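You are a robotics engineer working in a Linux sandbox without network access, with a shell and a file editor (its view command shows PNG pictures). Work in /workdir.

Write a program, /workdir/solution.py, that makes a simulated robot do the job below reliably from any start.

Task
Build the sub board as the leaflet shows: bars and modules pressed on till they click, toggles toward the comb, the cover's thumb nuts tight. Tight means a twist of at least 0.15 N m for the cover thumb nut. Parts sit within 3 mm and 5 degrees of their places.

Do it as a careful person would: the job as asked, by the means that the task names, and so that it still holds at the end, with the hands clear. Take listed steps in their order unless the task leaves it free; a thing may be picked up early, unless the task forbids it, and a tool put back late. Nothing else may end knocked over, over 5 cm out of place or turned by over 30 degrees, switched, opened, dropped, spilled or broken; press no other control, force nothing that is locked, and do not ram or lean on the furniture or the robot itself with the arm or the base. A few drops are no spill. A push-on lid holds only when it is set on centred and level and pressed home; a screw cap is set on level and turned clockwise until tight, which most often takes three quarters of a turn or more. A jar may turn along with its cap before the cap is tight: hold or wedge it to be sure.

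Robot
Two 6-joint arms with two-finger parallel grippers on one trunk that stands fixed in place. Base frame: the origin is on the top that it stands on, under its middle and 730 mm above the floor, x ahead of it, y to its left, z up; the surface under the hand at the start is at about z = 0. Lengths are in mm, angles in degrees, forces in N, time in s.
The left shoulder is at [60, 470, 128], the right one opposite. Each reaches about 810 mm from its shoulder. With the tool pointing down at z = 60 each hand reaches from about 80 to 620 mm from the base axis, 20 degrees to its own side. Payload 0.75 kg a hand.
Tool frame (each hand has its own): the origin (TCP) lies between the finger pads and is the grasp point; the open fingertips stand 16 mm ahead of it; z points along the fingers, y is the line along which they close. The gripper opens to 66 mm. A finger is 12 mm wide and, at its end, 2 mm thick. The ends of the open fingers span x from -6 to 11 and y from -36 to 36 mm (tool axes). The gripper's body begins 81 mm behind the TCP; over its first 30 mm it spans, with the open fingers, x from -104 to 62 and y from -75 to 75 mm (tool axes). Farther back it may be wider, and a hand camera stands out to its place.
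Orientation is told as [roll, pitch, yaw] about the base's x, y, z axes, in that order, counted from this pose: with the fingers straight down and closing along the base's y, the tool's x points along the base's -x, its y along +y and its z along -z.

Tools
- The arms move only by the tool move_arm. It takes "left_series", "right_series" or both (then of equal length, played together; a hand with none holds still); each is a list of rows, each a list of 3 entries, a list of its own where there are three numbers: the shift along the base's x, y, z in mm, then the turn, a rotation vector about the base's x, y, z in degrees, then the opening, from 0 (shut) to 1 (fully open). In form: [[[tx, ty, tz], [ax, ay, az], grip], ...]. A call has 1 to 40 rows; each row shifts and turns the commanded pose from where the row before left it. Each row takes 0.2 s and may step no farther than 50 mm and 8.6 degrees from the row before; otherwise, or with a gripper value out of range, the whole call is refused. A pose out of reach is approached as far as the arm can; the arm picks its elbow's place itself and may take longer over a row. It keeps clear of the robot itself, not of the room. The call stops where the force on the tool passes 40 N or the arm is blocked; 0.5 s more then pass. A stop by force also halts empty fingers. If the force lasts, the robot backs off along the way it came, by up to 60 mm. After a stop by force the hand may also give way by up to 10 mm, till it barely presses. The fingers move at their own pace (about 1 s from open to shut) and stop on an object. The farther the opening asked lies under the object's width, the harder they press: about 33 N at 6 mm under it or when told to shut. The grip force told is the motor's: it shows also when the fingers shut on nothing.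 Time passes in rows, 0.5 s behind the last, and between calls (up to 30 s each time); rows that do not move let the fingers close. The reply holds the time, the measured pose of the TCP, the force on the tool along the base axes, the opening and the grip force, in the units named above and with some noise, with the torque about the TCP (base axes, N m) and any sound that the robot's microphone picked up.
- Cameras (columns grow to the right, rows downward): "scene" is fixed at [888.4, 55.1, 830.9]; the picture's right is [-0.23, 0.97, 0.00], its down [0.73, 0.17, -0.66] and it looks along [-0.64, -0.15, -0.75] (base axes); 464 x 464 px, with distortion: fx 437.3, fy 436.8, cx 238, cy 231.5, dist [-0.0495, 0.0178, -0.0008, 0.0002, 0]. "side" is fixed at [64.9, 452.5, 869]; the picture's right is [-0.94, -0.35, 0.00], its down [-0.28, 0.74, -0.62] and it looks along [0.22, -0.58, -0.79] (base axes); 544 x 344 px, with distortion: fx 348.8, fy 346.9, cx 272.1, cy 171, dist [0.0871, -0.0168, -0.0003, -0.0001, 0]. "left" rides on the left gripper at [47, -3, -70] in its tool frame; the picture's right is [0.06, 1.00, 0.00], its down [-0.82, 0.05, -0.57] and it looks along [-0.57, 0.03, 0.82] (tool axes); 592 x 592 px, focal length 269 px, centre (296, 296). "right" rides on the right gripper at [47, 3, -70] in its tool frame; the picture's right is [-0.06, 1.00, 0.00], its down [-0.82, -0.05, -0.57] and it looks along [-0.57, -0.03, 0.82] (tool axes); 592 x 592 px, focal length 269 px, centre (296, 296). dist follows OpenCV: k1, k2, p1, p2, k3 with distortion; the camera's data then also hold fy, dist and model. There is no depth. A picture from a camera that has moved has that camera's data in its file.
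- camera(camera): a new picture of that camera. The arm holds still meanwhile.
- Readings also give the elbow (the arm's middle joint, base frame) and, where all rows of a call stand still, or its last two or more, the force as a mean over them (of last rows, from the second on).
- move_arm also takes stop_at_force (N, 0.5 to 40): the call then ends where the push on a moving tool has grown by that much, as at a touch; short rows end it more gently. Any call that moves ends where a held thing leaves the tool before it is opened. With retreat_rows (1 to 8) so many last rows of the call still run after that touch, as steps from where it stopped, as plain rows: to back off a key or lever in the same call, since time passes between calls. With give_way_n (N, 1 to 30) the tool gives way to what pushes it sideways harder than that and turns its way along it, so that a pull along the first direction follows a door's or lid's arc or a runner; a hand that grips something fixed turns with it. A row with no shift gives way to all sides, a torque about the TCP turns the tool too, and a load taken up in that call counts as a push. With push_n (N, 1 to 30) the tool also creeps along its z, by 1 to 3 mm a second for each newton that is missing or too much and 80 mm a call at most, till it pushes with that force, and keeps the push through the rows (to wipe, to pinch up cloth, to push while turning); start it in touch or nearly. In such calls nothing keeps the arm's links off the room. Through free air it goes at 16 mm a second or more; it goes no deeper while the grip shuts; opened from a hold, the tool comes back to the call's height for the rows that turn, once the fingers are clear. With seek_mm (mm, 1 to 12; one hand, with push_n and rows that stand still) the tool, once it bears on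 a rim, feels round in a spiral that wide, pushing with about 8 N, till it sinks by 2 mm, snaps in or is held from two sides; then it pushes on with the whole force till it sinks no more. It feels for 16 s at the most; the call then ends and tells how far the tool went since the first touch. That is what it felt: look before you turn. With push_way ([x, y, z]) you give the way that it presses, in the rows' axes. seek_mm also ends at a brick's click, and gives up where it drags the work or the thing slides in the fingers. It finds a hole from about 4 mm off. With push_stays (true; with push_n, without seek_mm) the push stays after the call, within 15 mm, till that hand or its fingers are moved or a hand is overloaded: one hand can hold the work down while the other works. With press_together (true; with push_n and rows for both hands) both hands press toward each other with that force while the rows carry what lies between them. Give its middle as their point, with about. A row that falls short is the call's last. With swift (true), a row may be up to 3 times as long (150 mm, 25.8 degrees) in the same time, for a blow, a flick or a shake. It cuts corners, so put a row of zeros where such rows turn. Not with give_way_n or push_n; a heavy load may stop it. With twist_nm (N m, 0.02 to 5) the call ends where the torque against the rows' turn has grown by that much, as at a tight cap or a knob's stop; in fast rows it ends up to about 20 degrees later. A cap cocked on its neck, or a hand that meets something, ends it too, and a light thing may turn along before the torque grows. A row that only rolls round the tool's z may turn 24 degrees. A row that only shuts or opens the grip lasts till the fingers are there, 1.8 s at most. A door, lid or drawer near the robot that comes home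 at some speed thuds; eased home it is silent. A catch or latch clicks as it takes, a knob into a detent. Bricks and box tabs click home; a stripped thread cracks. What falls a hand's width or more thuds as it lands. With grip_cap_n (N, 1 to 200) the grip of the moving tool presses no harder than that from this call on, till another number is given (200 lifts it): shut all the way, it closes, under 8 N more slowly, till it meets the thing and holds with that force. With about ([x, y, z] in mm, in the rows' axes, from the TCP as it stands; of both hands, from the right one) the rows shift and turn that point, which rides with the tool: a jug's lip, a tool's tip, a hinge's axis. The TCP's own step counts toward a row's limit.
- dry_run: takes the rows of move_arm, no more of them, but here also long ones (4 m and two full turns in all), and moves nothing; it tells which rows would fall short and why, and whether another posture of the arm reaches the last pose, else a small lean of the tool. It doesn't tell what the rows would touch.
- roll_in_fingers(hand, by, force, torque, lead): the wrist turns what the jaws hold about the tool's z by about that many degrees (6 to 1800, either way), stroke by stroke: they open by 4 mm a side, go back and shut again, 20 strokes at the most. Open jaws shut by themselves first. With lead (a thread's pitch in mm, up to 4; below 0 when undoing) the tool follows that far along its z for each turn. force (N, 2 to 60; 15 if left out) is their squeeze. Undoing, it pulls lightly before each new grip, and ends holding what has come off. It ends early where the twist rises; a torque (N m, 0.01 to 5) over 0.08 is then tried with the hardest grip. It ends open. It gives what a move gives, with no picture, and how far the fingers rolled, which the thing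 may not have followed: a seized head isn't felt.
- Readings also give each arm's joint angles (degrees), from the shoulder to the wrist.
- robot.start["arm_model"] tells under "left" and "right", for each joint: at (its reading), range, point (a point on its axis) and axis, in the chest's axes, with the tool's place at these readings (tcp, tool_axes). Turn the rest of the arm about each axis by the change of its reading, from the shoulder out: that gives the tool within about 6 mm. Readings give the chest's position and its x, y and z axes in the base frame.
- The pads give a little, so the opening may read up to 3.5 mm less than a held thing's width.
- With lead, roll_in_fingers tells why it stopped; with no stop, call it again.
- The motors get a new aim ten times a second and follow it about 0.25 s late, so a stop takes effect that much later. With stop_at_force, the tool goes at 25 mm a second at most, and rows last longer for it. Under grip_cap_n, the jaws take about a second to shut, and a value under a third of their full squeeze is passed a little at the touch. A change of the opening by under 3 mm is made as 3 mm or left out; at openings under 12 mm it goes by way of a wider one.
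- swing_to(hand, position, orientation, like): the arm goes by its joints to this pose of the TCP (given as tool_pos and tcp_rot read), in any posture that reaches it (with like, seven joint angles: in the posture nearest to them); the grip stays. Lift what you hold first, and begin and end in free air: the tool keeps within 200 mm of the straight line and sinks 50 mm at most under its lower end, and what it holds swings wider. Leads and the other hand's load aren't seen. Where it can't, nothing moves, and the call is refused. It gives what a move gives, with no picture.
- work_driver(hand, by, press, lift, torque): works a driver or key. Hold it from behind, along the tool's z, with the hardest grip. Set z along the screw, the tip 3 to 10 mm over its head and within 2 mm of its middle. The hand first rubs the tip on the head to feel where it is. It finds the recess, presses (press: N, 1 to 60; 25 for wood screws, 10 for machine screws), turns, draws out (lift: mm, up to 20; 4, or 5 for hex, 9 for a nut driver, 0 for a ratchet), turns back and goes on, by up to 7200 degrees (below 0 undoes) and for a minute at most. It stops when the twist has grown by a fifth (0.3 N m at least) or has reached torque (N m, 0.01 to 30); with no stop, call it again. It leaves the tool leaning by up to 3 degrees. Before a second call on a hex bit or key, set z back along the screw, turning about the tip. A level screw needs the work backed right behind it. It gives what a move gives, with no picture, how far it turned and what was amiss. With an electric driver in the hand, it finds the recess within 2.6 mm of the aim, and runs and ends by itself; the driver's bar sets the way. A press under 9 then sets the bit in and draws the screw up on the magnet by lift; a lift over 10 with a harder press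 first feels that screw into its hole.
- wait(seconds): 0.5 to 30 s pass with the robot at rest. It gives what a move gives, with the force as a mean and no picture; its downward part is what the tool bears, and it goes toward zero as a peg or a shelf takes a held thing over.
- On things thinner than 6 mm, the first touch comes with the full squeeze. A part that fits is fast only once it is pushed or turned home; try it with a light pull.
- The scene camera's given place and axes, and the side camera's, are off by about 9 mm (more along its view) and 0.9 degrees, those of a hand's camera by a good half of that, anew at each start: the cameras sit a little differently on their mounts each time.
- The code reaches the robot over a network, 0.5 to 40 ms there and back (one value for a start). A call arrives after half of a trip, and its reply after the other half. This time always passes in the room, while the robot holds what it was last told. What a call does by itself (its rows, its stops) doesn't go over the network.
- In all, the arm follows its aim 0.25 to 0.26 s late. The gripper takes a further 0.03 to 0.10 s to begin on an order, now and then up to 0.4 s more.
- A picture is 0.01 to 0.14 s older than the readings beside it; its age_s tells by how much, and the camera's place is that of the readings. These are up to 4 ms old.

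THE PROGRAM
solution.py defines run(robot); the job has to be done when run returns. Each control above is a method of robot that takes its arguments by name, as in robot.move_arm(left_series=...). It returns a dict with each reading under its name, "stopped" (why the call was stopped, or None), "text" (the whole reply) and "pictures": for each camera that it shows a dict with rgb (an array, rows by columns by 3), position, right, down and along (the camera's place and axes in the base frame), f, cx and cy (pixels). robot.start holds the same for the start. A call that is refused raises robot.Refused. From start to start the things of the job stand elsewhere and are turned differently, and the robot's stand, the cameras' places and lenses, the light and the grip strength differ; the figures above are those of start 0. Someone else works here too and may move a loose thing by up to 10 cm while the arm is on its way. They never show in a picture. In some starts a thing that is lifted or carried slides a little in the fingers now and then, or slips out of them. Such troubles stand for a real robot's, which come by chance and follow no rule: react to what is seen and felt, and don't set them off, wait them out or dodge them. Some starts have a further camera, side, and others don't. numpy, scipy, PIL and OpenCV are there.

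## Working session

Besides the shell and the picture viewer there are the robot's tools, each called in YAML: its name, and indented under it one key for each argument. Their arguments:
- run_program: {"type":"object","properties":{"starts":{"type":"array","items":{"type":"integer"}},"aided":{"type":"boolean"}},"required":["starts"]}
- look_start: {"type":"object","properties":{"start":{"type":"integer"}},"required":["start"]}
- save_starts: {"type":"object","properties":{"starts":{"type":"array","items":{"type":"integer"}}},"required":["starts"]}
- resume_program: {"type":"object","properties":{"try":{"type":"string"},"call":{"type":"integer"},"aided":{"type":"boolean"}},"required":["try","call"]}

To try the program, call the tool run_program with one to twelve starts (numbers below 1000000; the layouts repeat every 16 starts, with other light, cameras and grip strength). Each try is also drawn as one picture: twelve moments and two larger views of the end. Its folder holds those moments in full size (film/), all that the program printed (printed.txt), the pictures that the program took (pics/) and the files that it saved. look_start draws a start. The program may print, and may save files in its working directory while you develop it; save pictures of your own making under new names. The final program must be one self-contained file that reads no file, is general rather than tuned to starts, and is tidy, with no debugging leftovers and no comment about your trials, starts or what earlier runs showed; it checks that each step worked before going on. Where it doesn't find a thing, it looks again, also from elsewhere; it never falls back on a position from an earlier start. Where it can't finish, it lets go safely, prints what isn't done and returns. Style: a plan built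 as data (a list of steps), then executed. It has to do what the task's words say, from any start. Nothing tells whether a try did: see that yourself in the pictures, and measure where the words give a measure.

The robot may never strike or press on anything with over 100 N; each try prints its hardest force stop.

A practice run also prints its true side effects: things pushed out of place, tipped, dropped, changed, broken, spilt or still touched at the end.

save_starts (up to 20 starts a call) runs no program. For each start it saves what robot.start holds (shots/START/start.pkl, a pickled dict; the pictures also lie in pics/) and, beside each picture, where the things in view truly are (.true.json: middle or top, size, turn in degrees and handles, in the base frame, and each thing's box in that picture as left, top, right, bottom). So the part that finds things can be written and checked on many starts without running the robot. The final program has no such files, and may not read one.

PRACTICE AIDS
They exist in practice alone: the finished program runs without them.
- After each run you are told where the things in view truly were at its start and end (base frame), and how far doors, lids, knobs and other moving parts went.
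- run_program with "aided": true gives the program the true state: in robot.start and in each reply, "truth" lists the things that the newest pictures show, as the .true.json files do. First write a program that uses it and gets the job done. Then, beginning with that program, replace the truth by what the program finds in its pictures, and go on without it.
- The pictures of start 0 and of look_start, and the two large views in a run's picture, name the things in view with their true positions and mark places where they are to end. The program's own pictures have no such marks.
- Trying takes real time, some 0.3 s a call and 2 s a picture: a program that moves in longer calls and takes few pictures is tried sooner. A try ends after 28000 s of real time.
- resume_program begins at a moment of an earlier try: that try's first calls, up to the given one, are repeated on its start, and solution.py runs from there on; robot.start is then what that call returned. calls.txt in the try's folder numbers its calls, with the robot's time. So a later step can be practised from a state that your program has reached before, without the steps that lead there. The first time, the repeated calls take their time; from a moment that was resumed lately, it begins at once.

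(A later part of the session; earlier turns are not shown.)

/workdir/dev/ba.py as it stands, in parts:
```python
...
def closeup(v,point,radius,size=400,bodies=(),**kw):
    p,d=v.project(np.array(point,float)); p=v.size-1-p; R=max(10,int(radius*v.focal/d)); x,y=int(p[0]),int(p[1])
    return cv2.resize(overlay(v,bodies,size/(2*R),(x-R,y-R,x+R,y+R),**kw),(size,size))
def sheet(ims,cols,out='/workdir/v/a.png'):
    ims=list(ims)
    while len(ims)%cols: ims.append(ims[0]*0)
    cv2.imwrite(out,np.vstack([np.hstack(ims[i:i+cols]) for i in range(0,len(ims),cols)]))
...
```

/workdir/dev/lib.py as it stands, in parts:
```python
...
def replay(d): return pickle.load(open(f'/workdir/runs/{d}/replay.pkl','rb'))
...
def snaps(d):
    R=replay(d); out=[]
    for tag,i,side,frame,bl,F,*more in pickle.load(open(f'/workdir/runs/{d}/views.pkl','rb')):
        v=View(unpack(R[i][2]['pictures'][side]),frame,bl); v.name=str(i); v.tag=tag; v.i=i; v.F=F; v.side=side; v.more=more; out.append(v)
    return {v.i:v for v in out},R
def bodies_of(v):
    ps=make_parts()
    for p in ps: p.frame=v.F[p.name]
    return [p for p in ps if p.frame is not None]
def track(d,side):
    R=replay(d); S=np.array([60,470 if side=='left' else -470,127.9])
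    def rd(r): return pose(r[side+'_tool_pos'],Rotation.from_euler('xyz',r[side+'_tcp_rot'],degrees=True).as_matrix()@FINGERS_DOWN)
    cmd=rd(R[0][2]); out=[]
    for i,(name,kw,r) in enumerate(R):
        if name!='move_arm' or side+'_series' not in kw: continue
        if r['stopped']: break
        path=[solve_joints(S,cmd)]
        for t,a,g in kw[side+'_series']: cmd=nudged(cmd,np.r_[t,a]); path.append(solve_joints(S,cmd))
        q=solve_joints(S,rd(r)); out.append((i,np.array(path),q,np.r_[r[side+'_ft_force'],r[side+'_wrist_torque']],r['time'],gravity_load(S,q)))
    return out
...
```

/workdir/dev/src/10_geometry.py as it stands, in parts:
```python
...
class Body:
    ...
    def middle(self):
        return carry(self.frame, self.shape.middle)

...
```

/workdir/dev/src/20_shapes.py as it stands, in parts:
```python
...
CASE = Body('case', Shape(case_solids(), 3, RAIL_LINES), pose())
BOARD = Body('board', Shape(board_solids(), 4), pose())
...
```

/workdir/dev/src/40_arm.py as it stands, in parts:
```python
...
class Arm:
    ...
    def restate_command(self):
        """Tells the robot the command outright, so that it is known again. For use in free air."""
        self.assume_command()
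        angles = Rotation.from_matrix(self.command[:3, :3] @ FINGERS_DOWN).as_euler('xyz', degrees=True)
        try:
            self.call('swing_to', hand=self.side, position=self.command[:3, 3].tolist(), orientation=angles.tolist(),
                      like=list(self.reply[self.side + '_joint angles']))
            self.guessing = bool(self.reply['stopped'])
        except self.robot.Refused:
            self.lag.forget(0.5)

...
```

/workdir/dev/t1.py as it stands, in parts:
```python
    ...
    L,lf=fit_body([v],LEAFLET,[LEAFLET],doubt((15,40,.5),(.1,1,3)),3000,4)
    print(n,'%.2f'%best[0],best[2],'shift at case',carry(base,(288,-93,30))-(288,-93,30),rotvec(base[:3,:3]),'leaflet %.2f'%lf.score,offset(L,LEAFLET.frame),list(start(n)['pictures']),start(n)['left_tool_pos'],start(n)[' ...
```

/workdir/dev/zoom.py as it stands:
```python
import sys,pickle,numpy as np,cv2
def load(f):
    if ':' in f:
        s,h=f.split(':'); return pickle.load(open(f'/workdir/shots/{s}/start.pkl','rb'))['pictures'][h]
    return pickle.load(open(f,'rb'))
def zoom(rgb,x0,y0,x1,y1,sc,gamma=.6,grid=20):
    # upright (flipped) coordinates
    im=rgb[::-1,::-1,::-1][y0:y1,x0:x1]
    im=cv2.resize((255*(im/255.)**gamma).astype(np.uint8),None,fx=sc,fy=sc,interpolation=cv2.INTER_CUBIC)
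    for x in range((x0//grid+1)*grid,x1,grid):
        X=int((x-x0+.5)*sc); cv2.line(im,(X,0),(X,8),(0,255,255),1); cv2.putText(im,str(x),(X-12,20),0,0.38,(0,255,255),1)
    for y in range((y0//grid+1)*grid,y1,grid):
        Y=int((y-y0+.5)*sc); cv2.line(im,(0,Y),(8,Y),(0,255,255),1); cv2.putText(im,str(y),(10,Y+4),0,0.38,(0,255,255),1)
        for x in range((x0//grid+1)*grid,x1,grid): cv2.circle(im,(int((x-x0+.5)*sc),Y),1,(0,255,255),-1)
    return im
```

View /workdir/start0/pics/000_side.png

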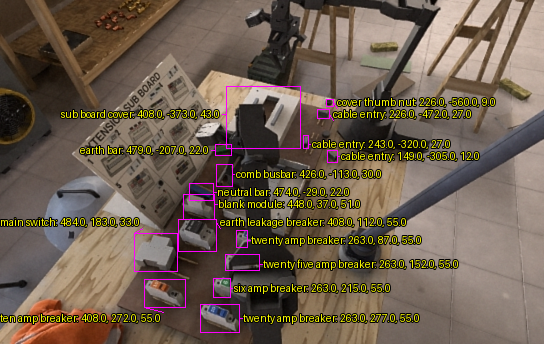

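```bash
cd /workdir; cat > dev/lg.sh <<'E'
#!/bin/bash
# lg.sh rundir from to
sed 's/np.float[0-9]*//g; s/  */ /g' /workdir/runs/$1/log.txt | awk -F'[][]' -v a=${2:-0} -v b=${3:-99999} '$2>=a && $2<=b' | cut -c1-${W:-200}
E
chmod +x dev/lg.sh; dev/lg.sh 015_start0 730 859 | grep -v 'in hand'; echo; dev/lg.sh 015_start3 250 430 | grep -v 'in hand\| bear'
```

```text
[740] lined up 6 [-1.84 -0.48 0.78 0.09 0.32 -0.05]
[741] sunk [-2.81 -0.73 -6.01 -0.32 0.3 -0.04] [ 0.8 0.1 15.2]
[742] bear [-2.55 -0.48 -5.88 -0.52 0.4 -0.03] [ 0.7 -1.9 12.4] [ 0.45 0.29 1.12 0.23 -0.82 0.08] False
[743] bear [-2.45 -0.38 -5.87 -0.51 0.4 0.27] [ 2.4 0.5 18.2] [ 0.63 0.69 1.15 0.28 -0.24 -0.03] False
[744] bear [-1.15 0.58 -2.91 0.1 0.12 0.46] [ 2.7 0.9 15.3] [ 0.68 0.72 1.14 0.43 0.09 -0.44] False
[745] bear [-1.05 0.58 -2.91 0.1 0.12 0.46] [ 4.5 2.8 18.4] [ 0.74 0.98 1.37 0.56 0.06 -0.8 ] False
[746] bear [-0.92 0.67 -2.52 0.11 0.02 0.46] [ 5.3 4.6 20.8] [ 0.84 1.21 1.57 0.61 0.04 -1.07] False
[747] bear [-0.12 0.7 -0.25 0.31 -0.28 0.35] [ 6.5 6.6 22.8] [ 0.92 1.18 1.79 0.52 -0.04 -1.23] True
[748] by vision [-0.19 -0.06 0.95 0.61 0.37 -0.13]
[753] RESULT second twenty amp breaker 0.78 [-0.18 0.3 0.89 1.02 0.34 0.03] [([288.0, -121.0, 61.0], -90.0, 1), ([288.0, -102.0, 61.0], -90.0, 1)]
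[753] CHECKPOINT twenty amp breaker
[753] LEG ten amp breaker left (0, -1.0, 62) False [120. -80. 0.] 0.10
[758] examine ten amp breaker [((0.33), (0.81))] [0.4] [-0.06 -0.04 -0.06 -0.18 0.08 -0.01]
[761] descent [ 1.12 -0.62 -0.49 -0.11 -0.14 0.23] [ 0.5 -1.4 2.7]
[762] grip 44.20 45 [ 0.59 -0.97 0.38 0.3 -0.07 0.16] [ 0.51 0.47 -0.87 -0.41 -0.08 0.08]
[764] travel left -11.74 [122.69 -80.07 102.9 ]
[765] SAID ['stopped in row 16 (left hand): the arm was blocked; the commanded pose is now the measured one']
[768] set down [ 1.64 0.58 3.23 0. -0.25 0.16] [ 0.1 -2.2 2.8]
[771] LEG ten amp breaker right (0, -1.0, 62) True [ 288. -138. 21.] 0.00
[775] travel right -466.33 [123.5 -80. 103. ]
[778] examine ten amp breaker [((-0.54), (0.1))] [-0.57] [ 3.69 2.59 3.58 -0.43 -1.94 1.21]
[778] local search ((0.8261588), (0.8910118504709277), array([107.5 , -61.11, 8.18]))
[778] LEG ten amp breaker right (0, -1.0, 62) False [ 120. -160. 0.] 30.04
[782] examine ten amp breaker [((0.81), (0.74))] [0.8] [ 0.02 -0.49 -0.58 -0.1 -0.21 -0.05]
[785] descent [ 0.42 0.57 0.1 -0.35 0.1 -0.14] [0.6 1.3 3.1]
[786] grip 44.20 45 [-1.29 0.71 0.77 -0.27 0.3 0.06] [ 1.63 -0.13 -0.66 -0.08 -0.19 -0.21]
[787] SAID ['stopped in row 6 (right hand): the held thing left the tool; the commanded pose is now the measured one']
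[793] seek ten amp breaker 113.34 -89.98 True
[793] LEG ten amp breaker right (0, -1.0, 62) False [ 120. -160. 0.] 30.08
[797] examine ten amp breaker [((0.81), (0.77))] [0.81] [ 0.22 0.05 -0.81 -0.13 -0.19 -0.11]
[800] descent [-0.02 0.37 -0.9 -0.02 0.07 0.04] [1.7 2.1 3.8]
[801] grip 44.20 45 [ 0.42 0.58 0.13 -0.02 -0.11 -0.07] [-0.38 -0.21 -1.04 0. 0.19 0.11]
[803] travel right -569.49 [ 112.39 -160.37 100.89]
[807] set down [-0.95 -0.44 0.16 0.03 -0.11 -0.17] [-1.9 0.5 6.2]
[810] LEG ten amp breaker right (0, -1.0, 62) True [ 288. -138. 21.] 0.00
[814] examine ten amp breaker [((0.15), (0.74))] [0.16] [ 0.41 1.38 0.3 -0.08 -0.04 0.26]
[817] descent [-0.88 -0.31 -0.22 -0.02 0.14 -0.12] [0.5 1.7 3.4]
[818] grip 44.20 45 [-0.54 0.44 0.9 -0.12 0.04 -0.22] [-0.31 -0.78 -1.11 0.1 0.1 0.1 ]
[824] SAID ['stopped in row 7 (right hand): the force on the tool passed its limit at 48 N (the readings are from after the stop); the commanded pose is now the measured one']
[826] SAID ['stopped in row 10 (right hand): the force on the tool passed its limit at 45 N (the readings are from after the stop); the commanded pose is now the measured one']
[827] SAID ['stopped in row 10 (right hand): the force on the tool passed its limit at 45 N (the readings are from after the stop); the commanded pose is now the measured one']
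[828] SAID ['stopped in row 10 (right hand): the force on the tool passed its limit at 44 N (the readings are from after the stop); the commanded pose is now the measured one']
[829] SAID ['stopped in row 11 (right hand): the force on the tool passed its limit at 43 N (the readings are from after the stop); the commanded pose is now the measured one']
[830] SAID ['stopped in row 12 (right hand): the force on the tool passed its limit at 42 N (the readings are from after the stop); the commanded pose is now the measured one']
[831] SAID ['stopped in row 12 (right hand): the force on the tool passed its limit at 41 N (the readings are from after the stop); the commanded pose is now the measured one']
[832] SAID ['stopped in row 11 (right hand): the force on the tool passed its limit at 40 N (the readings are from after the stop); the commanded pose is now the measured one']
[832] lined up 6 [ -8.3 -15.01 -64.9 -6.79 3.99 -1.26]
[833] SAID ['stopped in row 12 (right hand): the force on the tool passed its limit at 40 N (the readings are from after the stop); the commanded pose is now the measured one']
[833] sunk [ -8.57 -16.14 -73.71 -7.4 4.38 -1.29] [ 0.5 -0.4 3.5]
[834] bear [ 0.92 1.55 -69.25 -1.2 0.63 0.12] [-3.9 -8.2 -4.1] [ 0.23 0.37 -0.84 -0.33 0.18 -0.16] False
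[835] bear [ 0.9 1.53 -66.64 0.18 -0.17 -0.33] [-4. -7. -3.7] [ 0.26 0.45 -0.86 -0.35 0.11 0.22] False
[836] bear [ -0.19 0.33 -63.88 0.6 -0.47 0.16] [-4.6 -6.3 -3.2] [ 0.33 0.09 -0.33 -0.4 -0.28 0.1 ] False
[837] bear [ -0.86 -0.55 -63.95 0.3 -0.27 0.17] [ 0.9 -0.4 1.1] [ 0.41 0.02 0.36 -0.45 -0.66 0.05] False
[838] bear [ 0.19 0.55 -58.75 0.49 -0.36 -0.12] [2.4 4.2 1.6] [ 0.43 -0.14 0.16 -0.46 -0.33 0.23] False
[839] bear [ 0.83 0.94 -55.33 0.5 -0.16 -0.01] [1.8 4.2 1.8] [ 0.32 -0.07 -0.03 -0.3 -0.12 0.06] False
[840] bear [ 0.93 0.93 -54.93 0.5 -0.15 -0.01] [0.8 2.6 1.1] [ 0.23 0.1 0.24 -0.18 -0.48 -0.05] False
[841] bear [ 0.7 0.69 -53.11 0.4 -0.05 -0.1 ] [0.4 1.9 3.1] [ 0.13 0.24 0.27 -0.02 -0.43 -0.1 ] False
[842] bear [ 0.7 0.85 -51.13 0.39 -0.35 -0.1 ] [-0.1 0.9 2.5] [ 0.18 0.29 0.41 -0.14 -0.57 0.07] False
[843] bear [ 1.34 1.34 -47.03 0.49 -0.45 -0.09] [1.4 1.7 2.7] [ 0.18 0.28 0.19 -0.23 -0.42 0.16] False
[844] bear [ 0.81 0.9 -44.71 0.4 -0.35 -0.08] [1.5 2.5 2. ] [ 0.19 0.33 0.25 -0.28 -0.43 0.25] False
[845] bear [ 0.95 0.66 -41.52 0.39 -0.44 -0.18] [1.6 1.3 4.3] [ 0.22 0.28 0.28 -0.42 -0.38 0.47] False
[846] bear [ 0.33 1.52 -39. 0.61 -0.34 0.43] [1.6 0.7 2.6] [ 0.26 0.24 0.42 -0.33 -0.59 0.03] False
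[847] bear [ 0.5 1.75 -35.38 0.5 -0.23 0.14] [0.5 1.1 1.5] [ 0.29 0.3 0.2 -0.25 -0.37 -0.03] False
[848] by vision [-1.93 -7.96 36.58 -4.96 0.93 -0.06]
[856] lined up 6 [ 0.42 0.64 1.57 0.09 0.1 -0.02]
[857] sunk [ 0.01 -2.04 -4.15 -0.52 0.2 -0.4 ] [-1.8 -4.1 9.8]
[858] bear [ 0.09 -1.18 -3.01 -0.51 0.1 -0.11] [ 0.1 -1.6 9.1] [ 0.43 1.03 0.15 -0.37 -0.15 1.28] False
[859] bear [-0.35 -0.9 -1.72 -0.2 -0.1 0.37] [-1.8 -4.5 11.9] [ 0.48 1.09 0.39 -0.51 0.1 1. ] False

[251] LEG earth bar left (0, 0, 13) False [ 120. -240. -0.] 45.00
[254] travel left -492.88 [110.55 200. 70.71]
[256] examine earth bar [((0.82), (0.48))] [0.74] [-0.08 -0.08 -1.02 0.29 -0.01 -0.61]
[259] descent [-0.13 -0.76 0.04 0.12 0.02 0.03] [-1.3 -2. 2.4]
[260] grip 12.70 14 [-0.12 -0.84 0.14 -0.12 0.02 0.32] [-0. 0.09 -0.1 0.24 -0. -0.29]
[262] travel left -650.43 [ 119.97 -235.15 52.38]
[266] set down [-0.72 -1.17 -0.11 -0.02 -0.26 0.13] [-1.9 14.7 3.7]
[269] LEG earth bar right (0, 0, 13) True [348. -50. 18.9] 0.00
[275] examine earth bar [((0.05), (0.6))] [0.13] [-0.76 1.18 0.06 -0.97 3.73 -0.39]
[278] descent [ 0.15 0.29 -0.13 -0.07 -0.21 0.15] [0.5 1.1 4.4]
[279] grip 12.70 14 [ 0.17 0.5 0.26 -0.07 -0.22 0.14] [-0.02 -0.21 -0.4 -0. 0.01 0.01]
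[291] lined up 6 [ 0.09 -0.65 1.6 0.07 0.13 0.11]
[292] sunk [ 0.07 -1.72 -1.44 -0.32 0.19 -0.23] [1.1 3.2 4. ]
[298] by vision [-0.34 1.52 -0.28 2.74 0.41 0.26]
[303] RESULT earth bar 0.63 [-1.07 0.53 0.08 1.07 3.11 -0.43] [([348.0, -51.0, 32.0], -90.0, 0)]
[303] CHECKPOINT earth bar
[303] LEG neutral bar right (0, 0, 13) False [ 120. -140. 0.] 15.09
[307] examine neutral bar [((0.44), (0.6))] [0.58] [ 0.1 -0.07 0.17 -0.36 0.16 -0.08]
[310] descent [-0.12 -0.83 -0.79 -0.18 0.36 -0.24] [-0.3 0.4 3.2]
[311] grip 12.70 14 [ 0. -0.73 1.03 0.01 0.17 -0.18] [-0.08 -0.04 -1.81 -0.19 0.19 -0.06]
[317] set down [-1.28 -1.87 0.09 -0.22 -0.04 0.33] [-0.8 -3.2 13.8]
[320] LEG neutral bar right (0, 0, 13) True [ 348. -136. 18.9] 0.00
[325] examine neutral bar [((0.54), (0.61))] [0.52] [ 0.92 2.35 -0.79 -0.13 0.3 -0.71]
[328] descent [-0.4 -0.18 -0.4 -0.04 -0.2 0.19] [1. 2.2 3.3]
[329] grip 12.70 14 [-0.7 0.25 0.73 -0.09 -0.02 0.66] [ 0.25 -0.44 -1.13 0.05 -0.18 -0.47]
[337] lined up 2 [-0.38 0.01 -0.79 0.12 0.22 -0.06]
[338] sunk [-0.14 -0.43 -0.97 -0.12 0.28 -0. ] [-0.6 0.4 2.1]
[348] by vision [-0.36 -0.29 0.69 0.23 -0.06 -0.2 ]
[352] lined up 2 [ 0.28 -0.37 -1.32 -0.24 0.18 -0.18]
[353] sunk [-1.42 -2.35 -4.36 -0.6 0.48 0.23] [-0.2 1.8 10.6]
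[362] by vision [-0.25 0.36 0.79 0.46 0.06 -0.03]
[365] lined up 1 [-0.1 -0.17 -2.28 0.03 0.05 0.11]
[366] sunk [ 0.13 0.57 -1.79 -0.2 0.19 0.06] [1.8 1.3 2.8]
[376] by vision [-1.08 -0.84 0.72 0.56 -0.02 0.09]
[382] lined up 4 [-0.42 0.12 -2.12 -0.2 0.13 0.04]
[383] sunk [-1.75 0.23 -5.27 -0.38 0.34 0.65] [-0.3 -0.2 10.2]
[392] by vision [-0.4 -0.96 0.48 0.26 0.11 -0.32]
[396] lined up 2 [-0.48 -0.33 -3.47 -0.07 0.42 -0.11]
[397] sunk [ 0.12 -1.27 -1.34 -0.52 0.17 0.07] [0.8 0.6 4.2]
[406] by vision [-0.86 0.32 0.49 0.5 0.05 -0.15]
[410] lined up 2 [-0.24 -0.39 -3.71 -0.16 0.08 -0.04]
[411] sunk [ 0.06 -1.3 -1.31 -0.49 0.21 -0.34] [1.1 0.6 2.9]
[421] by vision [-1.03 0.2 0.32 0.29 -0.03 0.12]
[422] Traceback (most recent call last):
[422] cpu 82.97
```

```bash
cd /workdir/dev; ./lg.sh 015_start3 338 348; ./lg.sh 015_start3 292 298; python3 - <<'E'
from lib import *
R=replay('015_start0')
for i in list(range(762,768))+list(range(818,828))+list(range(852,858))+[177,178,179,180,181]:
    n,kw,r=R[i]; side='left' if i<770 else 'right'
    print(i,n,len(kw.get(side+'_series',[])),r[side+'_tool_pos'],r[side+'_tcp_rot'],r[side+'_joint angles'],r[side+'_ft_force'],r.get('stopped'), r['left_tool_pos'])
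print(R[179][2]['text'])
print(R[0][2]['arm_model']['right'])
E
```

```text
[338] sunk [-0.14 -0.43 -0.97 -0.12 0.28 -0. ] [-0.6 0.4 2.1]
[339] bear [ 0.1 0.23 -0.57 -0.03 -0.1 0.27] [-3.9 -3.4 6.8] [-0.24 0.08 0.17 0.29 -0.16 -0.24] False
[340] bear [ 0.01 0.23 -0.57 -0.03 -0.1 0.27] [-2.6 -2.7 12.5] [-0.18 0.39 0.35 0.2 -0.17 -0.38] False
[341] bear [ 0.01 0.23 -0.57 -0.03 -0.1 0.27] [-1.7 -3.2 15.1] [-0.13 0.71 0.53 0.1 -0.18 -0.51] False
[342] bear [ 0.01 0.24 -0.47 -0.03 -0.11 0.17] [-1.2 -1.6 17.8] [-0.07 1.01 0.71 -0. -0.2 -0.54] False
[343] bear [ 0.01 0.24 -0.47 -0.03 -0.11 0.17] [-1.8 -1.8 21.8] [-0.02 1.32 0.9 -0.1 -0.23 -0.59] False
[344] bear [-0.02 0.11 -0.4 -0.03 -0.01 0.18] [ 0. -1.1 25. ] [-0.01 1.65 1.04 -0.12 -0.15 -0.72] False
[345] bear [ 0.08 0.11 -0.29 -0.02 -0.01 0.08] [ 0.7 -0.7 28.1] [ 0.01 1.97 1.19 -0.16 -0.1 -0.74] False
[346] bear [ 0.09 0.12 -0.19 -0.01 -0.02 -0.02] [-3.4 -2.8 30.2] [ 0.02 2.28 1.35 -0.2 -0.07 -0.67] False
[347] bear [ 0.09 0.13 -0.09 -0. -0.03 -0.12] [-1.6 -2.2 33.7] [ 0.04 2.59 1.52 -0.25 -0.07 -0.52] False
[348] in hand neutral bar 0.63 176.51 [ 0.07 -0.14 -0.03 -0.1 0.13 0.26] [0.08 0.13 0.29 0.36 0.4 0.13]
[348] by vision [-0.36 -0.29 0.69 0.23 -0.06 -0.2 ]
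[292] sunk [ 0.07 -1.72 -1.44 -0.32 0.19 -0.23] [1.1 3.2 4. ]
[293] bear [ 0. -1.46 -1.04 -0.3 0.18 -0.43] [0. 0.4 7.5] [-0.45 -0.02 0.32 -0.01 0.23 -0.02] False
[294] bear [ 0.22 -1.21 -0.62 -0.21 0.09 -0.32] [ 3.6 6.7 11.7] [-0.51 0.31 0.5 -0.03 0.44 0.15] False
[295] bear [ 0.3 -0.98 -0.33 -0.32 -0.11 -0.12] [-1.1 -0.1 10.9] [-0.47 0.68 0.62 -0.26 0.65 0.3 ] False
[296] bear [ 0.28 -0.96 -0.24 -0.22 -0.1 -0.11] [ 4.3 7.6 17.1] [-0.47 1. 0.89 -0.4 0.71 0.42] False
[297] bear [ 0.18 -0.63 1.25 -0.13 -0.11 -0.02] [ 3.8 8.8 15.8] [-0.46 1.22 1.04 -0.5 0.9 0.45] True
[298] in hand earth bar 0.58 142.20 [-0.45 0.04 -0.75 -0.29 -2.65 -0.22] [0.1 0.25 0.38 0.64 0.42 0.17]
[298] by vision [-0.34 1.52 -0.28 2.74 0.41 0.26]
762 move_arm 1 [405.7, 266.7, 90.5] [-1.2, -4.4, -88.8] [28.3, 12.2, 0.0, 101.1, 4.8, 65.7, -62.5] [4.1, -3.1, 9.9] None [405.7, 266.7, 90.5]
763 move_arm 6 [405.4, 266.0, 120.9] [-1.2, -4.4, -88.8] [28.4, 10.1, 0.0, 97.9, 4.7, 70.9, -62.0] [0.9, -0.8, -6.0] None [405.4, 266.0, 120.9]Traceback (most recent call last):
  File "<stdin>", line 5, in <module>
KeyError: 'left_tool_pos'
```

```bash
cd /workdir/dev; python3 - <<'E'
from lib import *
R=replay('015_start0')
for i in list(range(762,768))+list(range(818,828))+list(range(852,858))+[177,178,179,180,181]:
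    n,kw,r=R[i]; side='left' if i<770 else 'right'
    if n=='camera': continue
    print(i,n,len(kw.get(side+'_series',[])),r[side+'_tool_pos'],r[side+'_tcp_rot'],r[side+'_joint angles'],r[side+'_ft_force'],r.get('stopped'), r['left_tool_pos'])
print(R[178][2]['text'])
print(R[0][2]['arm_model']['right'])
print(R[764][2].keys())
E
```

```text
762 move_arm 1 [405.7, 266.7, 90.5] [-1.2, -4.4, -88.8] [28.3, 12.2, 0.0, 101.1, 4.8, 65.7, -62.5] [4.1, -3.1, 9.9] None [405.7, 266.7, 90.5]
763 move_arm 6 [405.4, 266.0, 120.9] [-1.2, -4.4, -88.8] [28.4, 10.1, 0.0, 97.9, 4.7, 70.9, -62.0] [0.9, -0.8, -6.0] None [405.4, 266.0, 120.9]
765 move_arm 20 [290.7, -5.0, 187.1] [-2.7, 0.3, -9.4] [63.4, 36.3, 0.0, 43.7, 1.8, 98.0, 54.3] [12.7, -12.4, 4.4] stopped in row 16 (left hand): the arm was blocked; the commanded pose is now the measured one [290.7, -5.0, 187.1]
767 move_arm 24 [116.6, -81.9, 95.0] [-2.5, 4.1, -0.8] [82.5, 43.1, 0.0, 49.3, 4.5, 85.7, 81.6] [-1.5, 13.0, -1.6] None [116.6, -81.9, 95.0]
818 move_arm 1 [123.2, -156.2, 69.8] [0.5, -1.6, 2.5] [79.5, 0.5, 0.0, 121.3, -1.7, 57.4, 77.9] [1.2, 0.9, 5.5] None [251.7, 397.3, 255.2]
819 move_arm 6 [122.7, -156.3, 101.0] [0.5, -1.5, 2.5] [79.6, -2.5, 0.0, 118.1, -1.5, 63.6, 77.7] [-0.9, -1.3, -6.3] None [251.7, 397.3, 255.2]
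821 move_arm 21 [288.4, -140.7, 183.2] [1.7, 0.6, -88.4] [55.8, 7.4, 0.0, 89.4, -1.0, 81.7, 144.2] [0.2, 0.6, 3.1] None [251.7, 397.3, 255.2]
823 move_arm 2 [286.3, -141.1, 177.3] [1.7, 0.2, -88.4] [56.1, 7.4, 0.0, 90.4, -1.3, 80.9, 144.6] [0.1, 1.3, 2.2] None [251.7, 397.3, 255.2]
824 move_arm 8 [290.2, -136.5, 160.2] [4.0, 3.2, -87.7] [56.0, 6.6, 0.0, 94.9, -1.4, 73.5, 144.1] [0.6, 0.1, 2.2] stopped in row 7 (right hand): the force on the tool passed its limit at 48 N (the readings are from after the stop); the commanded pose is now the measured one [251.7, 397.3, 255.2]
826 move_arm 17 [289.2, -136.0, 160.4] [5.7, 4.8, -87.6] [56.4, 5.2, 0.0, 96.9, -1.9, 70.7, 144.7] [-0.5, -2.1, -0.6] stopped in row 10 (right hand): the force on the tool passed its limit at 45 N (the readings are from after the stop); the commanded pose is now the measured one [251.7, 397.3, 255.2]
827 move_arm 17 [289.6, -134.5, 160.6] [6.4, 5.6, -87.5] [56.5, 4.8, 0.0, 97.5, -2.0, 69.4, 144.9] [0.9, -0.5, 2.2] stopped in row 10 (right hand): the force on the tool passed its limit at 45 N (the readings are from after the stop); the commanded pose is now the measured one [251.7, 397.3, 255.2]
852 move_arm 2 [287.7, -140.2, 98.1] [4.7, 5.2, -89.3] [55.8, 8.2, 0.0, 105.4, -1.0, 59.4, 145.7] [0.7, -2.6, 3.6] None [251.7, 397.2, 255.2]
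853 move_arm 2 [286.5, -139.9, 95.1] [4.6, 5.5, -90.0] [55.9, 8.2, 0.0, 106.0, -0.9, 58.6, 146.5] [3.7, 0.5, 3.4] None [251.7, 397.2, 255.2]
854 move_arm 2 [285.9, -139.8, 94.6] [4.7, 5.6, -89.8] [56.0, 8.2, 0.0, 106.2, -0.8, 58.4, 146.4] [0.1, -2.2, 3.7] None [251.7, 397.2, 255.2]
855 move_arm 3 [285.6, -139.6, 94.3] [4.8, 5.5, -89.7] [56.1, 8.3, 0.0, 106.2, -1.0, 58.4, 146.4] [-4.0, -9.3, -0.9] None [251.7, 397.2, 255.2]
856 move_arm 2 [285.5, -139.3, 94.2] [4.8, 5.4, -89.6] [56.2, 8.3, 0.0, 106.1, -1.1, 58.4, 146.4] [-2.8, -6.1, 0.2] None [251.7, 397.2, 255.2]
857 move_arm 6 [285.2, -137.4, 91.2] [4.9, 6.0, -89.2] [56.2, 8.4, 0.0, 106.6, -0.7, 57.2, 146.0] [-1.8, -4.1, 9.8] None [251.7, 397.2, 255.2]
178 move_arm 32 [69.0, 8.2, 284.5] [23.1, 10.4, -146.3] [98.5, 13.0, 0.0, 65.9, -22.8, 90.0, -52.2] [-0.7, -11.9, 3.7] None [69.0, 8.2, 284.5]
180 move_arm 33 [69.6, 8.9, 284.2] [23.0, 10.5, -146.3] [98.5, 12.8, 0.0, 66.1, -22.8, 90.0, -52.2] [-1.1, -12.2, 3.5] None [69.6, 8.9, 284.2]
181 move_arm 40 [69.7, 9.0, 284.2] [23.0, 10.5, -146.3] [98.5, 12.8, 0.0, 66.1, -22.8, 90.0, -52.2] [-1.0, -11.0, 3.7] None [69.7, 9.0, 284.2]
time: 268.9
left_tool_pos: [69.0, 8.2, 284.5]
left_tcp_rot: [23.1, 10.4, -146.3]
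left_ft_force: [-0.7, -11.9, 3.7]
left_wrist_torque: [-0.13, 0.19, 0.02]
left_opening: 24.9
left_grasp_force: 32.7
left_joint angles: [98.5, 13.0, 0.0, 65.9, -22.8, 90.0, -52.2]
left_elbow: [41.1, 346.0, 407.2]
left hand out of reach, approached as far as the arm can: row 17 (row 17: the arm would meet the robot's body; short by 18.0 mm and 4.0 degrees)
right_tool_pos: [304.8, -482.8, 258.9]
right_tcp_rot: [-0.7, -1.0, 1.6]
right_ft_force: [-0.8, -0.2, -0.7]
right_wrist_torque: [-0.07, -0.03, 0.01]
right_opening: 47.7
right_grasp_force: 0.1
right_joint angles: [-2.5, -22.0, 0.0, 106.2, -0.7, 94.8, -4.2]
right_elbow: [3.0, -467.9, 429.2]
left joints allow a turn about the tool's z of: [0.0, -220.0]
chest position: [-0.1, 0.1, 127.7]
chest axes: [[1.0, 0.0, 0.0], [0.0, 1.0, 0.0], [0.0, 0.0, 1.0]]
{'at': [13.22, -11.13, 0.0, 97.46, -0.08, 94.59, 13.09], 'range': [[-175.0, 175.0], [-104.0, 70.0], [0.0, 0.0], [2.0, 178.0], [-175.0, 175.0], [-105.0, 126.0], [-175.0, 175.0]], 'point': [[60.0, -470.0, -48.0], [60.0, -470.0, 0.0], [60.0, -470.0, 0.0], [60.5, -469.9, 305.9], [254.8, -424.2, 318.7], [351.9, -401.4, 325.1], [350.3, -401.9, 220.4]], 'axis': [[0.0, 0.0, 1.0], [-0.2288, 0.9735, 0.0], [0.0, 0.0, 0.0], [-0.2288, 0.9735, 0.0], [0.9715, 0.2283, 0.0642], [-0.2287, 0.9735, -0.0014], [-0.0151, -0.005, -0.9999]], 'slides': [False, False, False, False, False, False, False], 'tcp': [349.0, -402.4, 125.4], 'tool_axes': [[-0.9999, -0.0014, 0.0143], [-0.0015, 1.0, -0.005], [-0.0143, -0.005, -0.9999]]}
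dict_keys(['stopped', 'text', 'taken', 'truth', 'pictures'])
```

```bash
cd /workdir/dev; python3 - <<'E'
from lib import *
for d,ii in (('015_start0',(386,393,452,458)),('015_start3',(291,297,337,347,361))):
    R=replay(d)
    for i in ii:
        n,kw,r=R[i]; side='right'
        print(d,i,r[side+'_tool_pos'],r[side+'_tcp_rot'],r[side+'_ft_force'],r[side+'_wrist_torque'],[(t['name'],t['centre'],t['yaw'],t['tilt'],t['foot_top_z']) for t in r['truth'] if ' bar' in t['name']])
E
./lg.sh 015_start0 810 826 | grep 'in hand'; sed -n '/def overlay/,/^class Par/p' ba.py
```

```text
015_start0 386 [347.1, -43.9, 49.2] [-2.4, 2.9, 92.3] [2.2, 2.3, 3.2] [-0.16, 0.08, 0.0] [('earth bar', [348.0, -51.0, 41.0], -90.0, 3, [26.0, 56.0]), ('neutral bar', [474.0, -29.0, 22.0], -9.0, 90, [15.0, 29.0])]
015_start0 393 [346.9, -43.4, 39.6] [-2.4, 2.8, 92.4] [0.1, 0.9, 19.2] [0.32, -0.18, -0.04] [('earth bar', [348.0, -51.0, 32.0], -90.0, 0, [19.0, 45.0]), ('neutral bar', [474.0, -29.0, 22.0], -9.0, 90, [15.0, 29.0])]
015_start0 452 [346.7, -130.8, 53.5] [-2.0, 3.0, 92.0] [-0.2, -1.0, 1.3] [0.05, 0.06, -0.05] [('earth bar', [348.0, -51.0, 32.0], -90.0, 0, [19.0, 45.0]), ('neutral bar', [347.0, -138.0, 44.0], 90.0, 3, [29.0, 59.0])]
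015_start0 458 [346.8, -129.8, 41.5] [-1.9, 2.9, 92.3] [8.4, 12.9, 16.8] [0.18, 0.23, -0.04] [('earth bar', [348.0, -51.0, 32.0], -90.0, 0, [19.0, 45.0]), ('neutral bar', [348.0, -137.0, 32.0], 90.0, 0, [19.0, 45.0])]
015_start3 291 [346.1, -53.0, 56.6] [3.5, 1.2, 86.4] [-6.3, -8.5, -0.6] [-0.09, 0.11, -0.01] [('earth bar', [348.0, -51.0, 40.0], -90.0, 4, [24.0, 55.0]), ('neutral bar', [483.0, -70.0, 28.0], -90.0, 0, [15.0, 41.0])]
015_start3 297 [346.2, -53.0, 49.0] [3.7, 1.0, 86.4] [3.8, 8.8, 15.8] [0.05, 0.15, 0.05] [('earth bar', [348.0, -51.0, 32.0], -90.0, 1, [19.0, 46.0]), ('neutral bar', [483.0, -70.0, 28.0], -90.0, 0, [15.0, 41.0])]
015_start3 337 [348.6, -140.5, 59.3] [-5.9, 8.0, -95.0] [3.4, 2.9, 1.7] [-0.16, 0.07, 0.03] [('earth bar', [348.0, -51.0, 32.0], -90.0, 0, [19.0, 45.0]), ('neutral bar', [349.0, -134.0, 43.0], 90.0, 4, [27.0, 58.0])]
015_start3 347 [348.5, -140.6, 50.6] [-6.1, 8.1, -95.1] [-1.6, -2.2, 33.7] [0.08, -0.35, -0.02] [('earth bar', [348.0, -50.0, 32.0], -90.0, 0, [19.0, 45.0]), ('neutral bar', [348.0, -135.0, 34.0], 90.0, 4, [19.0, 50.0])]
015_start3 361 [348.7, -139.6, 50.2] [-6.3, 8.2, -95.0] [-2.6, -2.3, 32.4] [-0.2, -0.16, 0.12] [('earth bar', [348.0, -50.0, 32.0], -90.0, 0, [19.0, 45.0]), ('neutral bar', [348.0, -133.0, 35.0], 90.0, 4, [19.0, 50.0])]
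[820] in hand ten amp breaker 0.62 205.74 [ 0.14 -0.17 0.05 0.14 -0.02 0.14] [0.07 0.07 0.17 0.16 0.13 0.13]
[822] in hand ten amp breaker 0.65 172.28 [ 0.11 -0. -0.02 0.06 0.07 0.03] [0.08 0.08 0.18 0.14 0.17 0.14]
[825] in hand ten amp breaker 0.39 168.09 [-1.14 -0.91 -3.53 1.62 -0.34 -1.49] [0.12 0.1 0.24 0.15 0.27 0.18]
def overlay(v,bodies,sc=1,crop=None,gamma=.7,flip=True,showblind=False,scene=None,r=.7):
    im=(255*(np.clip(v.rgb,0,255)/255)**gamma).astype(np.uint8)[:,:,::-1].copy()
    if showblind:
        g=np.mgrid[0:im.shape[0],0:im.shape[1]].reshape(2,-1).T[:,::-1].astype(float); m=np.isfinite(v.blind_depth(g)).reshape(im.shape[:2]).astype(np.uint8)
        im[(cv2.dilate(m,np.ones((3,3),np.uint8))-m)>0]=(255,0,255)
    pts=[v.project(carry(b.frame,seen_edges(v,b,scene or bodies,5000).points))[0] for b in bodies]
    H,W=im.shape[:2]
    if flip: im=im[::-1,::-1]; pts=[np.array([W-1,H-1])-p for p in pts]
    x0,y0,x1,y1=crop or (0,0,W,H)
    pad=600; im=cv2.copyMakeBorder(np.ascontiguousarray(im),pad,pad,pad,pad,0)[y0+pad:y1+pad,x0+pad:x1+pad]
    im=cv2.resize(im,None,fx=sc,fy=sc,interpolation=cv2.INTER_CUBIC)
    for i,P in enumerate(pts):
        for p in P: cv2.circle(im,tuple(np.int32(((p-[x0,y0]+.5)*sc-.5)*16)),int(16*r),[(0,0,255),(0,255,0),(255,0,255),(0,255,255),(255,255,0)][i%5],-1,cv2.LINE_AA,4)
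    cv2.putText(im,getattr(v,'name','').split('/')[-1][:4],(3,14),0,.5,(0,255,255),1)
    return im
def closeup(v,point,radius,size=400,bodies=(),**kw):
    p,d=v.project(np.array(point,float)); p=v.size-1-p; R=max(10,int(radius*v.focal/d)); x,y=int(p[0]),int(p[1])
    return cv2.resize(overlay(v,bodies,size/(2*R),(x-R,y-R,x+R,y+R),**kw),(size,size))
def sheet(ims,cols,out='/workdir/v/a.png'):
    ims=list(ims)
    while len(ims)%cols: ims.append(ims[0]*0)
    cv2.imwrite(out,np.vstack([np.hstack(ims[i:i+cols]) for i in range(0,len(ims),cols)]))
class Par(dict):
```

```bash
cd /workdir/dev; cat > u1.py <<'E'
from lib import *
V,R=snaps('015_start3')
print([(i,v.tag) for i,v in V.items() if 320<i<350])
ims=[]
ks=[i for i in V if 325<i<350]
for i in ks[-4:]:
    v=V[i]; nxt=[k for k in V if k>i][0]
    bs=bodies_of(v); b=[p for p in bs if p.name=='neutral bar'][0]
    ims.append(closeup(v,b.middle(),50,600,[b,CASE],scene=bs+[CASE,BOARD],r=.8))
sheet(ims,2)
E
python3 u1.py
```

```text
[(323, None), (325, None), (331, 'neutral bar'), (333, 'neutral bar'), (335, 'neutral bar'), (348, 'neutral bar')]
```

View /workdir/v/a.png

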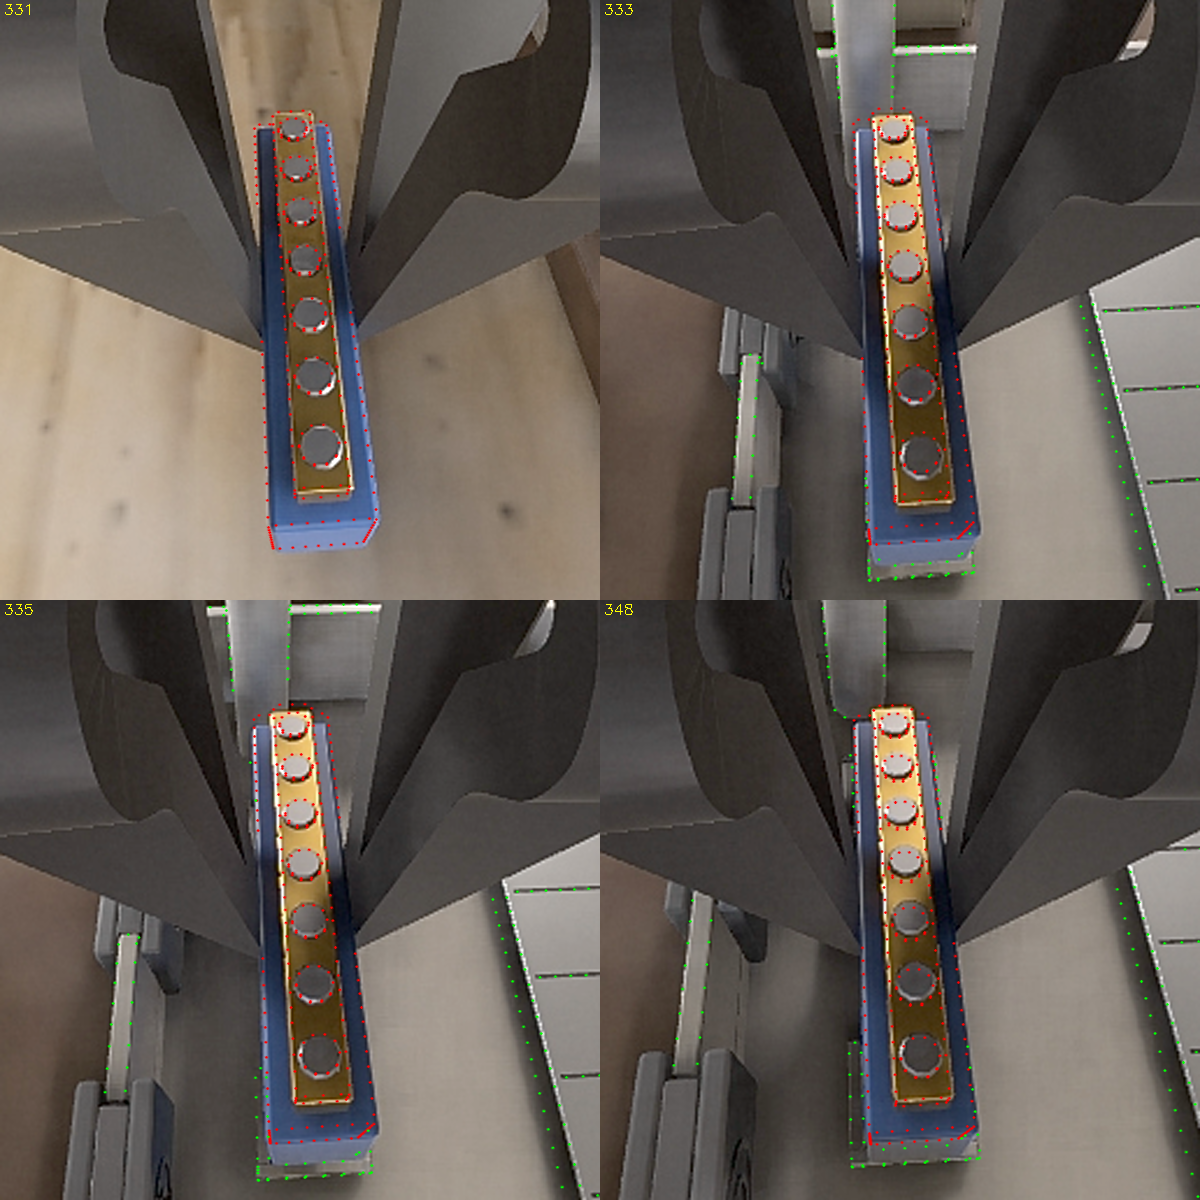

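```bash
cd /workdir/dev; for r in 015_start0 015_start3; do ./lg.sh $r | grep -A1 '\] grip' | grep 'in hand' | sed 's/\] \[.*//' ; done | awk '{$1="";print}' | sort | cut -c9-; ./lg.sh 015_start0 818 826; ./lg.sh 015_start0 | grep examine | grep -v 'amp\|blank' | cut -c1-150 | head -40
```

```text
 blank module 0.79 113.51 [-0.26 -0.89 0.47 0.6 0.25 0.02
 blank module 0.79 156.96 [ 0.16 0.5 0.24 -0.32 0.58 0.32
 cable entry 0 0.52 67.93 [ 1.05 -0.12 -0.64 0.23 3.21 -0.11
 cable entry 0 0.70 58.97 [-0.52 0.18 0.39 0.25 0.39 0.67
 cable entry 1 0.60 39.27 [ 0.35 0.1 -0.55 0.04 -3.06 0.28
 cable entry 1 0.68 72.41 [ 0.27 -0.15 -0.57 -0.04 0.63 1.28
 cable entry 1 0.77 58.17 [-0.17 -0.12 0.87 -0.1 -0.61 -0.38
 cable entry 2 0.69 63.10 [-0.13 -0.01 0.59 -0.64 0.98 1.22
 cable entry 2 0.75 63.06 [-0.24 -0.05 0.14 -0.18 -0.33 0.09
 comb busbar 0.73 50.22 [ 0.18 0.06 -0.26 -0.44 0.05 0.04
 cover thumb nut 0 0.73 46.43 [-0.04 -0.05 -1.39 0.32 -0.86 0.
 cover thumb nut 1 0.73 37.51 [-0.13 0.01 -0.49 -0.02 -1.18 -0.02
 cover thumb nut 1 0.75 47.79 [-0.91 0.08 0.85 0.07 -2.89 0.
 cover thumb nut 1 0.77 66.20 [ 0.22 0.02 0.45 0.1 -0.37 0.06
 earth bar 0.42 131.44 [-0.86 0.05 -1.98 0.88 -3.87 -0.4
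 earth bar 0.46 122.23 [ 0.6 -0.08 -0.67 0.47 0.05 -0.19
 earth bar 0.47 120.59 [ 0.75 -0.03 -0.8 -0.34 0.24 -0.8
 earth bar 0.64 84.62 [-1.4 0.14 0.41 0.47 -0.43 -0.69
 earth bar 0.65 206.33 [-1.77 0.27 0.53 -0.49 -2.8 0.37
 earth bar 0.66 117.22 [-0.56 0.31 0.46 -0.61 -0.73 0.66
 earth bar 0.66 81.55 [-1.27 0.17 0.11 0.29 -0.42 -0.6
 earth bar 0.66 84.83 [-1.21 -0.21 -0.81 0.06 -0.16 -0.19
 earth bar 0.67 119.66 [-0.01 -0.08 -0.78 -0.64 -0.97 -0.11
 earth bar 0.67 167.77 [-2.9 0.55 1.91 -1.47 -3.94 0.21
 earth bar 0.68 119.56 [-2.36 -0.03 -0.08 -0.18 -1.31 -0.81
 earth bar 0.71 82.98 [-0.7 0.21 0.4 -0.16 -0.18 -0.3
 earth bar 0.73 88.07 [-1.17 0.27 -0.05 0.31 -0.92 -0.04
 earth bar 0.73 88.78 [-0.64 0.28 -0.28 0.18 -0.72 -0.41
 earth bar 0.75 131.37 [ 0.18 -0.07 0.61 -0.67 0.1 0.26
 earth bar 0.76 95.27 [-0.3 0.03 0.16 -0.21 -0.57 0.24
 earth bar 0.79 108.39 [-0.18 -0.07 -0.63 0. 0.1 0.
 earth leakage breaker 0.63 224.06 [ 0.15 -0.13 -0.38 0.12 -0.12 0.21
 earth leakage breaker 0.74 237.57 [ 0.24 -0.09 -0.21 0.13 -0.17 -0.18
 first twenty amp breaker 0.67 200.52 [ 0.2 -0.08 -0.22 0.05 -0.02 0.33
 first twenty amp breaker 0.76 191.93 [-0.01 0.54 0.12 -0.41 -0.03 0.3
 main switch 0.66 242.22 [-0.17 0.38 -0.06 -0.36 -0.14 0.19
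 main switch 0.70 186.27 [-0.22 -0.88 0.12 0.66 -0.27 0.51
 main switch 0.78 131.01 [ 0.47 0.18 0.4 -0.12 -0.66 0.47
 neutral bar 0.53 131.59 [ 0.01 0.04 1.19 0.2 -0.05 0.45
 neutral bar 0.63 169.04 [ 0.22 0.11 -0.51 0.14 -0.22 -0.02
 neutral bar 0.64 201.33 [-0.7 -0.27 -0.87 0.59 -2.25 -0.17
 neutral bar 0.70 168.14 [-2.54 0.49 1.54 -1.06 -3.22 0.05
 neutral bar 0.76 84.10 [ 3.37 -0.37 2.53 -0.5 5.38 0.65
 second twenty amp breaker 0.68 199.33 [ 0.05 -0.09 -0.33 0.06 -0.04 0.22
 second twenty amp breaker 0.75 187.82 [ 0.35 -0.01 -0.08 0.12 0.18 0.11
 six amp breaker 0.68 193.34 [ 0.14 -0.39 -0.78 0.33 -0.09 -0.05
 six amp breaker 0.78 200.32 [ 0.03 -0.15 -0.42 0.14 -0.06 0.6
 sub board cover 0.51 181.91 [-0.74 -0.56 -0.39 0.96 -0.19 0.21
 ten amp breaker 0.62 205.74 [ 0.14 -0.17 0.05 0.14 -0.02 0.14
 ten amp breaker 0.70 197.07 [ 1.13 -0.53 -0.33 0.4 1.07 -0.61
 ten amp breaker 0.78 193.67 [ 0.04 0.31 0.29 -0.2 -0.16 -0.21
 twenty five amp breaker 0.68 205.01 [-0.01 0.15 -0.55 -0.2 -0.09 0.1
 twenty five amp breaker 0.79 185.56 [-0.25 0.27 -0.05 -0.15 0.03 0.27
[818] grip 44.20 45 [-0.54 0.44 0.9 -0.12 0.04 -0.22] [-0.31 -0.78 -1.11 0.1 0.1 0.1 ]
[820] in hand ten amp breaker 0.62 205.74 [ 0.14 -0.17 0.05 0.14 -0.02 0.14] [0.07 0.07 0.17 0.16 0.13 0.13]
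[822] in hand ten amp breaker 0.65 172.28 [ 0.11 -0. -0.02 0.06 0.07 0.03] [0.08 0.08 0.18 0.14 0.17 0.14]
[824] SAID ['stopped in row 7 (right hand): the force on the tool passed its limit at 48 N (the readings are from after the stop); the commanded pose is now the measured one']
[825] in hand ten amp breaker 0.39 168.09 [-1.14 -0.91 -3.53 1.62 -0.34 -1.49] [0.12 0.1 0.24 0.15 0.27 0.18]
[826] SAID ['stopped in row 10 (right hand): the force on the tool passed its limit at 45 N (the readings are from after the stop); the commanded pose is now the measured one']
[25] examine cable entry 1 [((0.9), (0.73)), ((0.89), (0.68))] [0.92] [-0.07 -0.29 -0.25 0.2 0.21 -0.17]
[77] examine cable entry 2 [((0.93), (0.85)), ((0.89), (0.76))] [0.93] [ 0.27 -0.04 -0.33 -0. 0.06 -0.28]
[108] examine cable entry 0 [((0.85), (0.61)), ((0.85), (0.58))] [0.93] [ 0.46 -0.12 0.52 -0. 0.02 -0.15]
[152] examine earth bar [((0.93), (0.69))] [0.91] [-0.05 -0.06 0.44 0.23 0.18 -0.2 ]
[171] examine earth bar [((0.74), (0.47))] [0.78] [-1.17 -0.43 0.22 0.43 0.47 0.33]
[192] examine earth bar [((-1.0), (0.1))] [-1.] [-0.3 1.08 0.69 4.97 1.9 4.11]
[202] examine earth bar [((0.93), (0.49))] [0.97] [-0.27 -1.28 -2.43 -4.94 3.21 -0.13]
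[221] examine earth bar [((0.73), (0.47))] [0.83] [-0.92 -0.65 0.07 0.34 0.34 -0. ]
[242] examine earth bar [((-1.0), (0.09))] [-1.] [1.62 0.49 1.14 6.24 0.6 4.2 ]
[252] examine earth bar [((0.82), (0.54))] [0.82] [-0.1 0.74 0.56 -0.48 -2.34 -0.24]
[270] examine earth bar [((0.71), (0.54))] [0.57] [-0.03 0.27 -0.95 -0.45 0.1 -0.34]
[288] examine earth bar [((0.77), (0.47))] [0.77] [ 2.99 0.83 -0.48 -0.64 -4.58 -1.17]
[310] examine earth bar [((-0.95), (0.02))] [-0.93] [-0.31 1.68 -2.08 1.84 -0.78 -8.86]
[314] examine earth bar [((0.9), (0.65))] [0.92] [-0.67 -1.84 1.47 0.99 -2.01 0.05]
[336] examine earth bar [((0.71), (0.53))] [0.55] [-0.43 -0.29 -1.09 -0.44 0.18 -0.54]
[354] examine earth bar [((0.73), (0.46))] [0.71] [-0.25 0.75 -0.94 -0.06 -0.06 0.87]
[374] examine earth bar [((0.16), (0.57))] [0.3] [-3.38 -0.13 -0.44 0.24 4.03 -0.04]
[403] examine neutral bar [((0.84), (0.57))] [0.82] [ 0.07 0.14 0.93 0.29 -0.17 0.3 ]
[423] examine neutral bar [((0.79), (0.48))] [0.81] [ 1.51 -0.14 -0.49 -0.06 0.08 -0.18]
[441] examine neutral bar [((0.53), (0.59))] [0.44] [ 0.12 0.13 -0.43 0.09 -0.16 0.32]
[470] examine main switch [((0.75), (0.71))] [0.76] [ 0.05 -0.01 -0.37 0.25 0.17 -0.15]
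[488] examine main switch [((0.51), (0.66))] [0.52] [ 0.87 0.32 -0.28 -0.1 -0.01 0.07]
[505] examine main switch [((0.62), (0.76))] [0.62] [ 0.82 0.84 -0.42 -0.09 -0.11 0.09]
[536] examine earth leakage breaker [((0.54), (0.74))] [0.61] [ 0.04 -0.18 -0.6 0.08 0.08 -0.16]
[555] examine earth leakage breaker [((0.61), (0.71))] [0.63] [-0.38 -0.24 -0.16 0.03 -0.13 -0.07]
[982] examine comb busbar [((0.68), (0.82))] [0.7] [ 0.09 -0.29 -0.37 -0.39 -0.26 -0.17]
[1012] examine sub board cover [((0.92), (0.69))] [0.93] [-0.16 -0.2 -0.34 0.07 -0.26 -0.09]
[1036] examine cover thumb nut 0 [((0.76), (0.6)), ((0.7), (0.34))] [0.74] [ 0.29 -0.3 0.01 -0.01 -0.09 -0.01]
[1046] examine cover thumb nut 0 [((0.81), (0.59)), ((0.71), (0.4))] [0.76] [ 0.56 0.3 -1.1 -0.11 -3.12 -0. ]
[1056] examine cover thumb nut 0 [((0.71), (0.63)), ((0.62), (0.42))] [0.69] [-0.38 0.3 -0.78 -0.36 2.88 -0.02]
[1078] examine cover thumb nut 1 [((0.74), (0.84)), ((0.78), (0.89))] [0.7] [ 0.22 0.36 0.05 -0.06 -0.06 0. ]
[1098] examine cover thumb nut 1 [((0.38), (0.68)), ((0.35), (0.28))] [0.31] [-5.86 0.45 -0.33 0.15 0.03 0.84]
[1117] examine cover thumb nut 1 [((0.62), (0.67)), ((0.62), (0.48))] [0.5] [-1.76 0.44 -0.29 0.01 -0.11 -0. ]
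```

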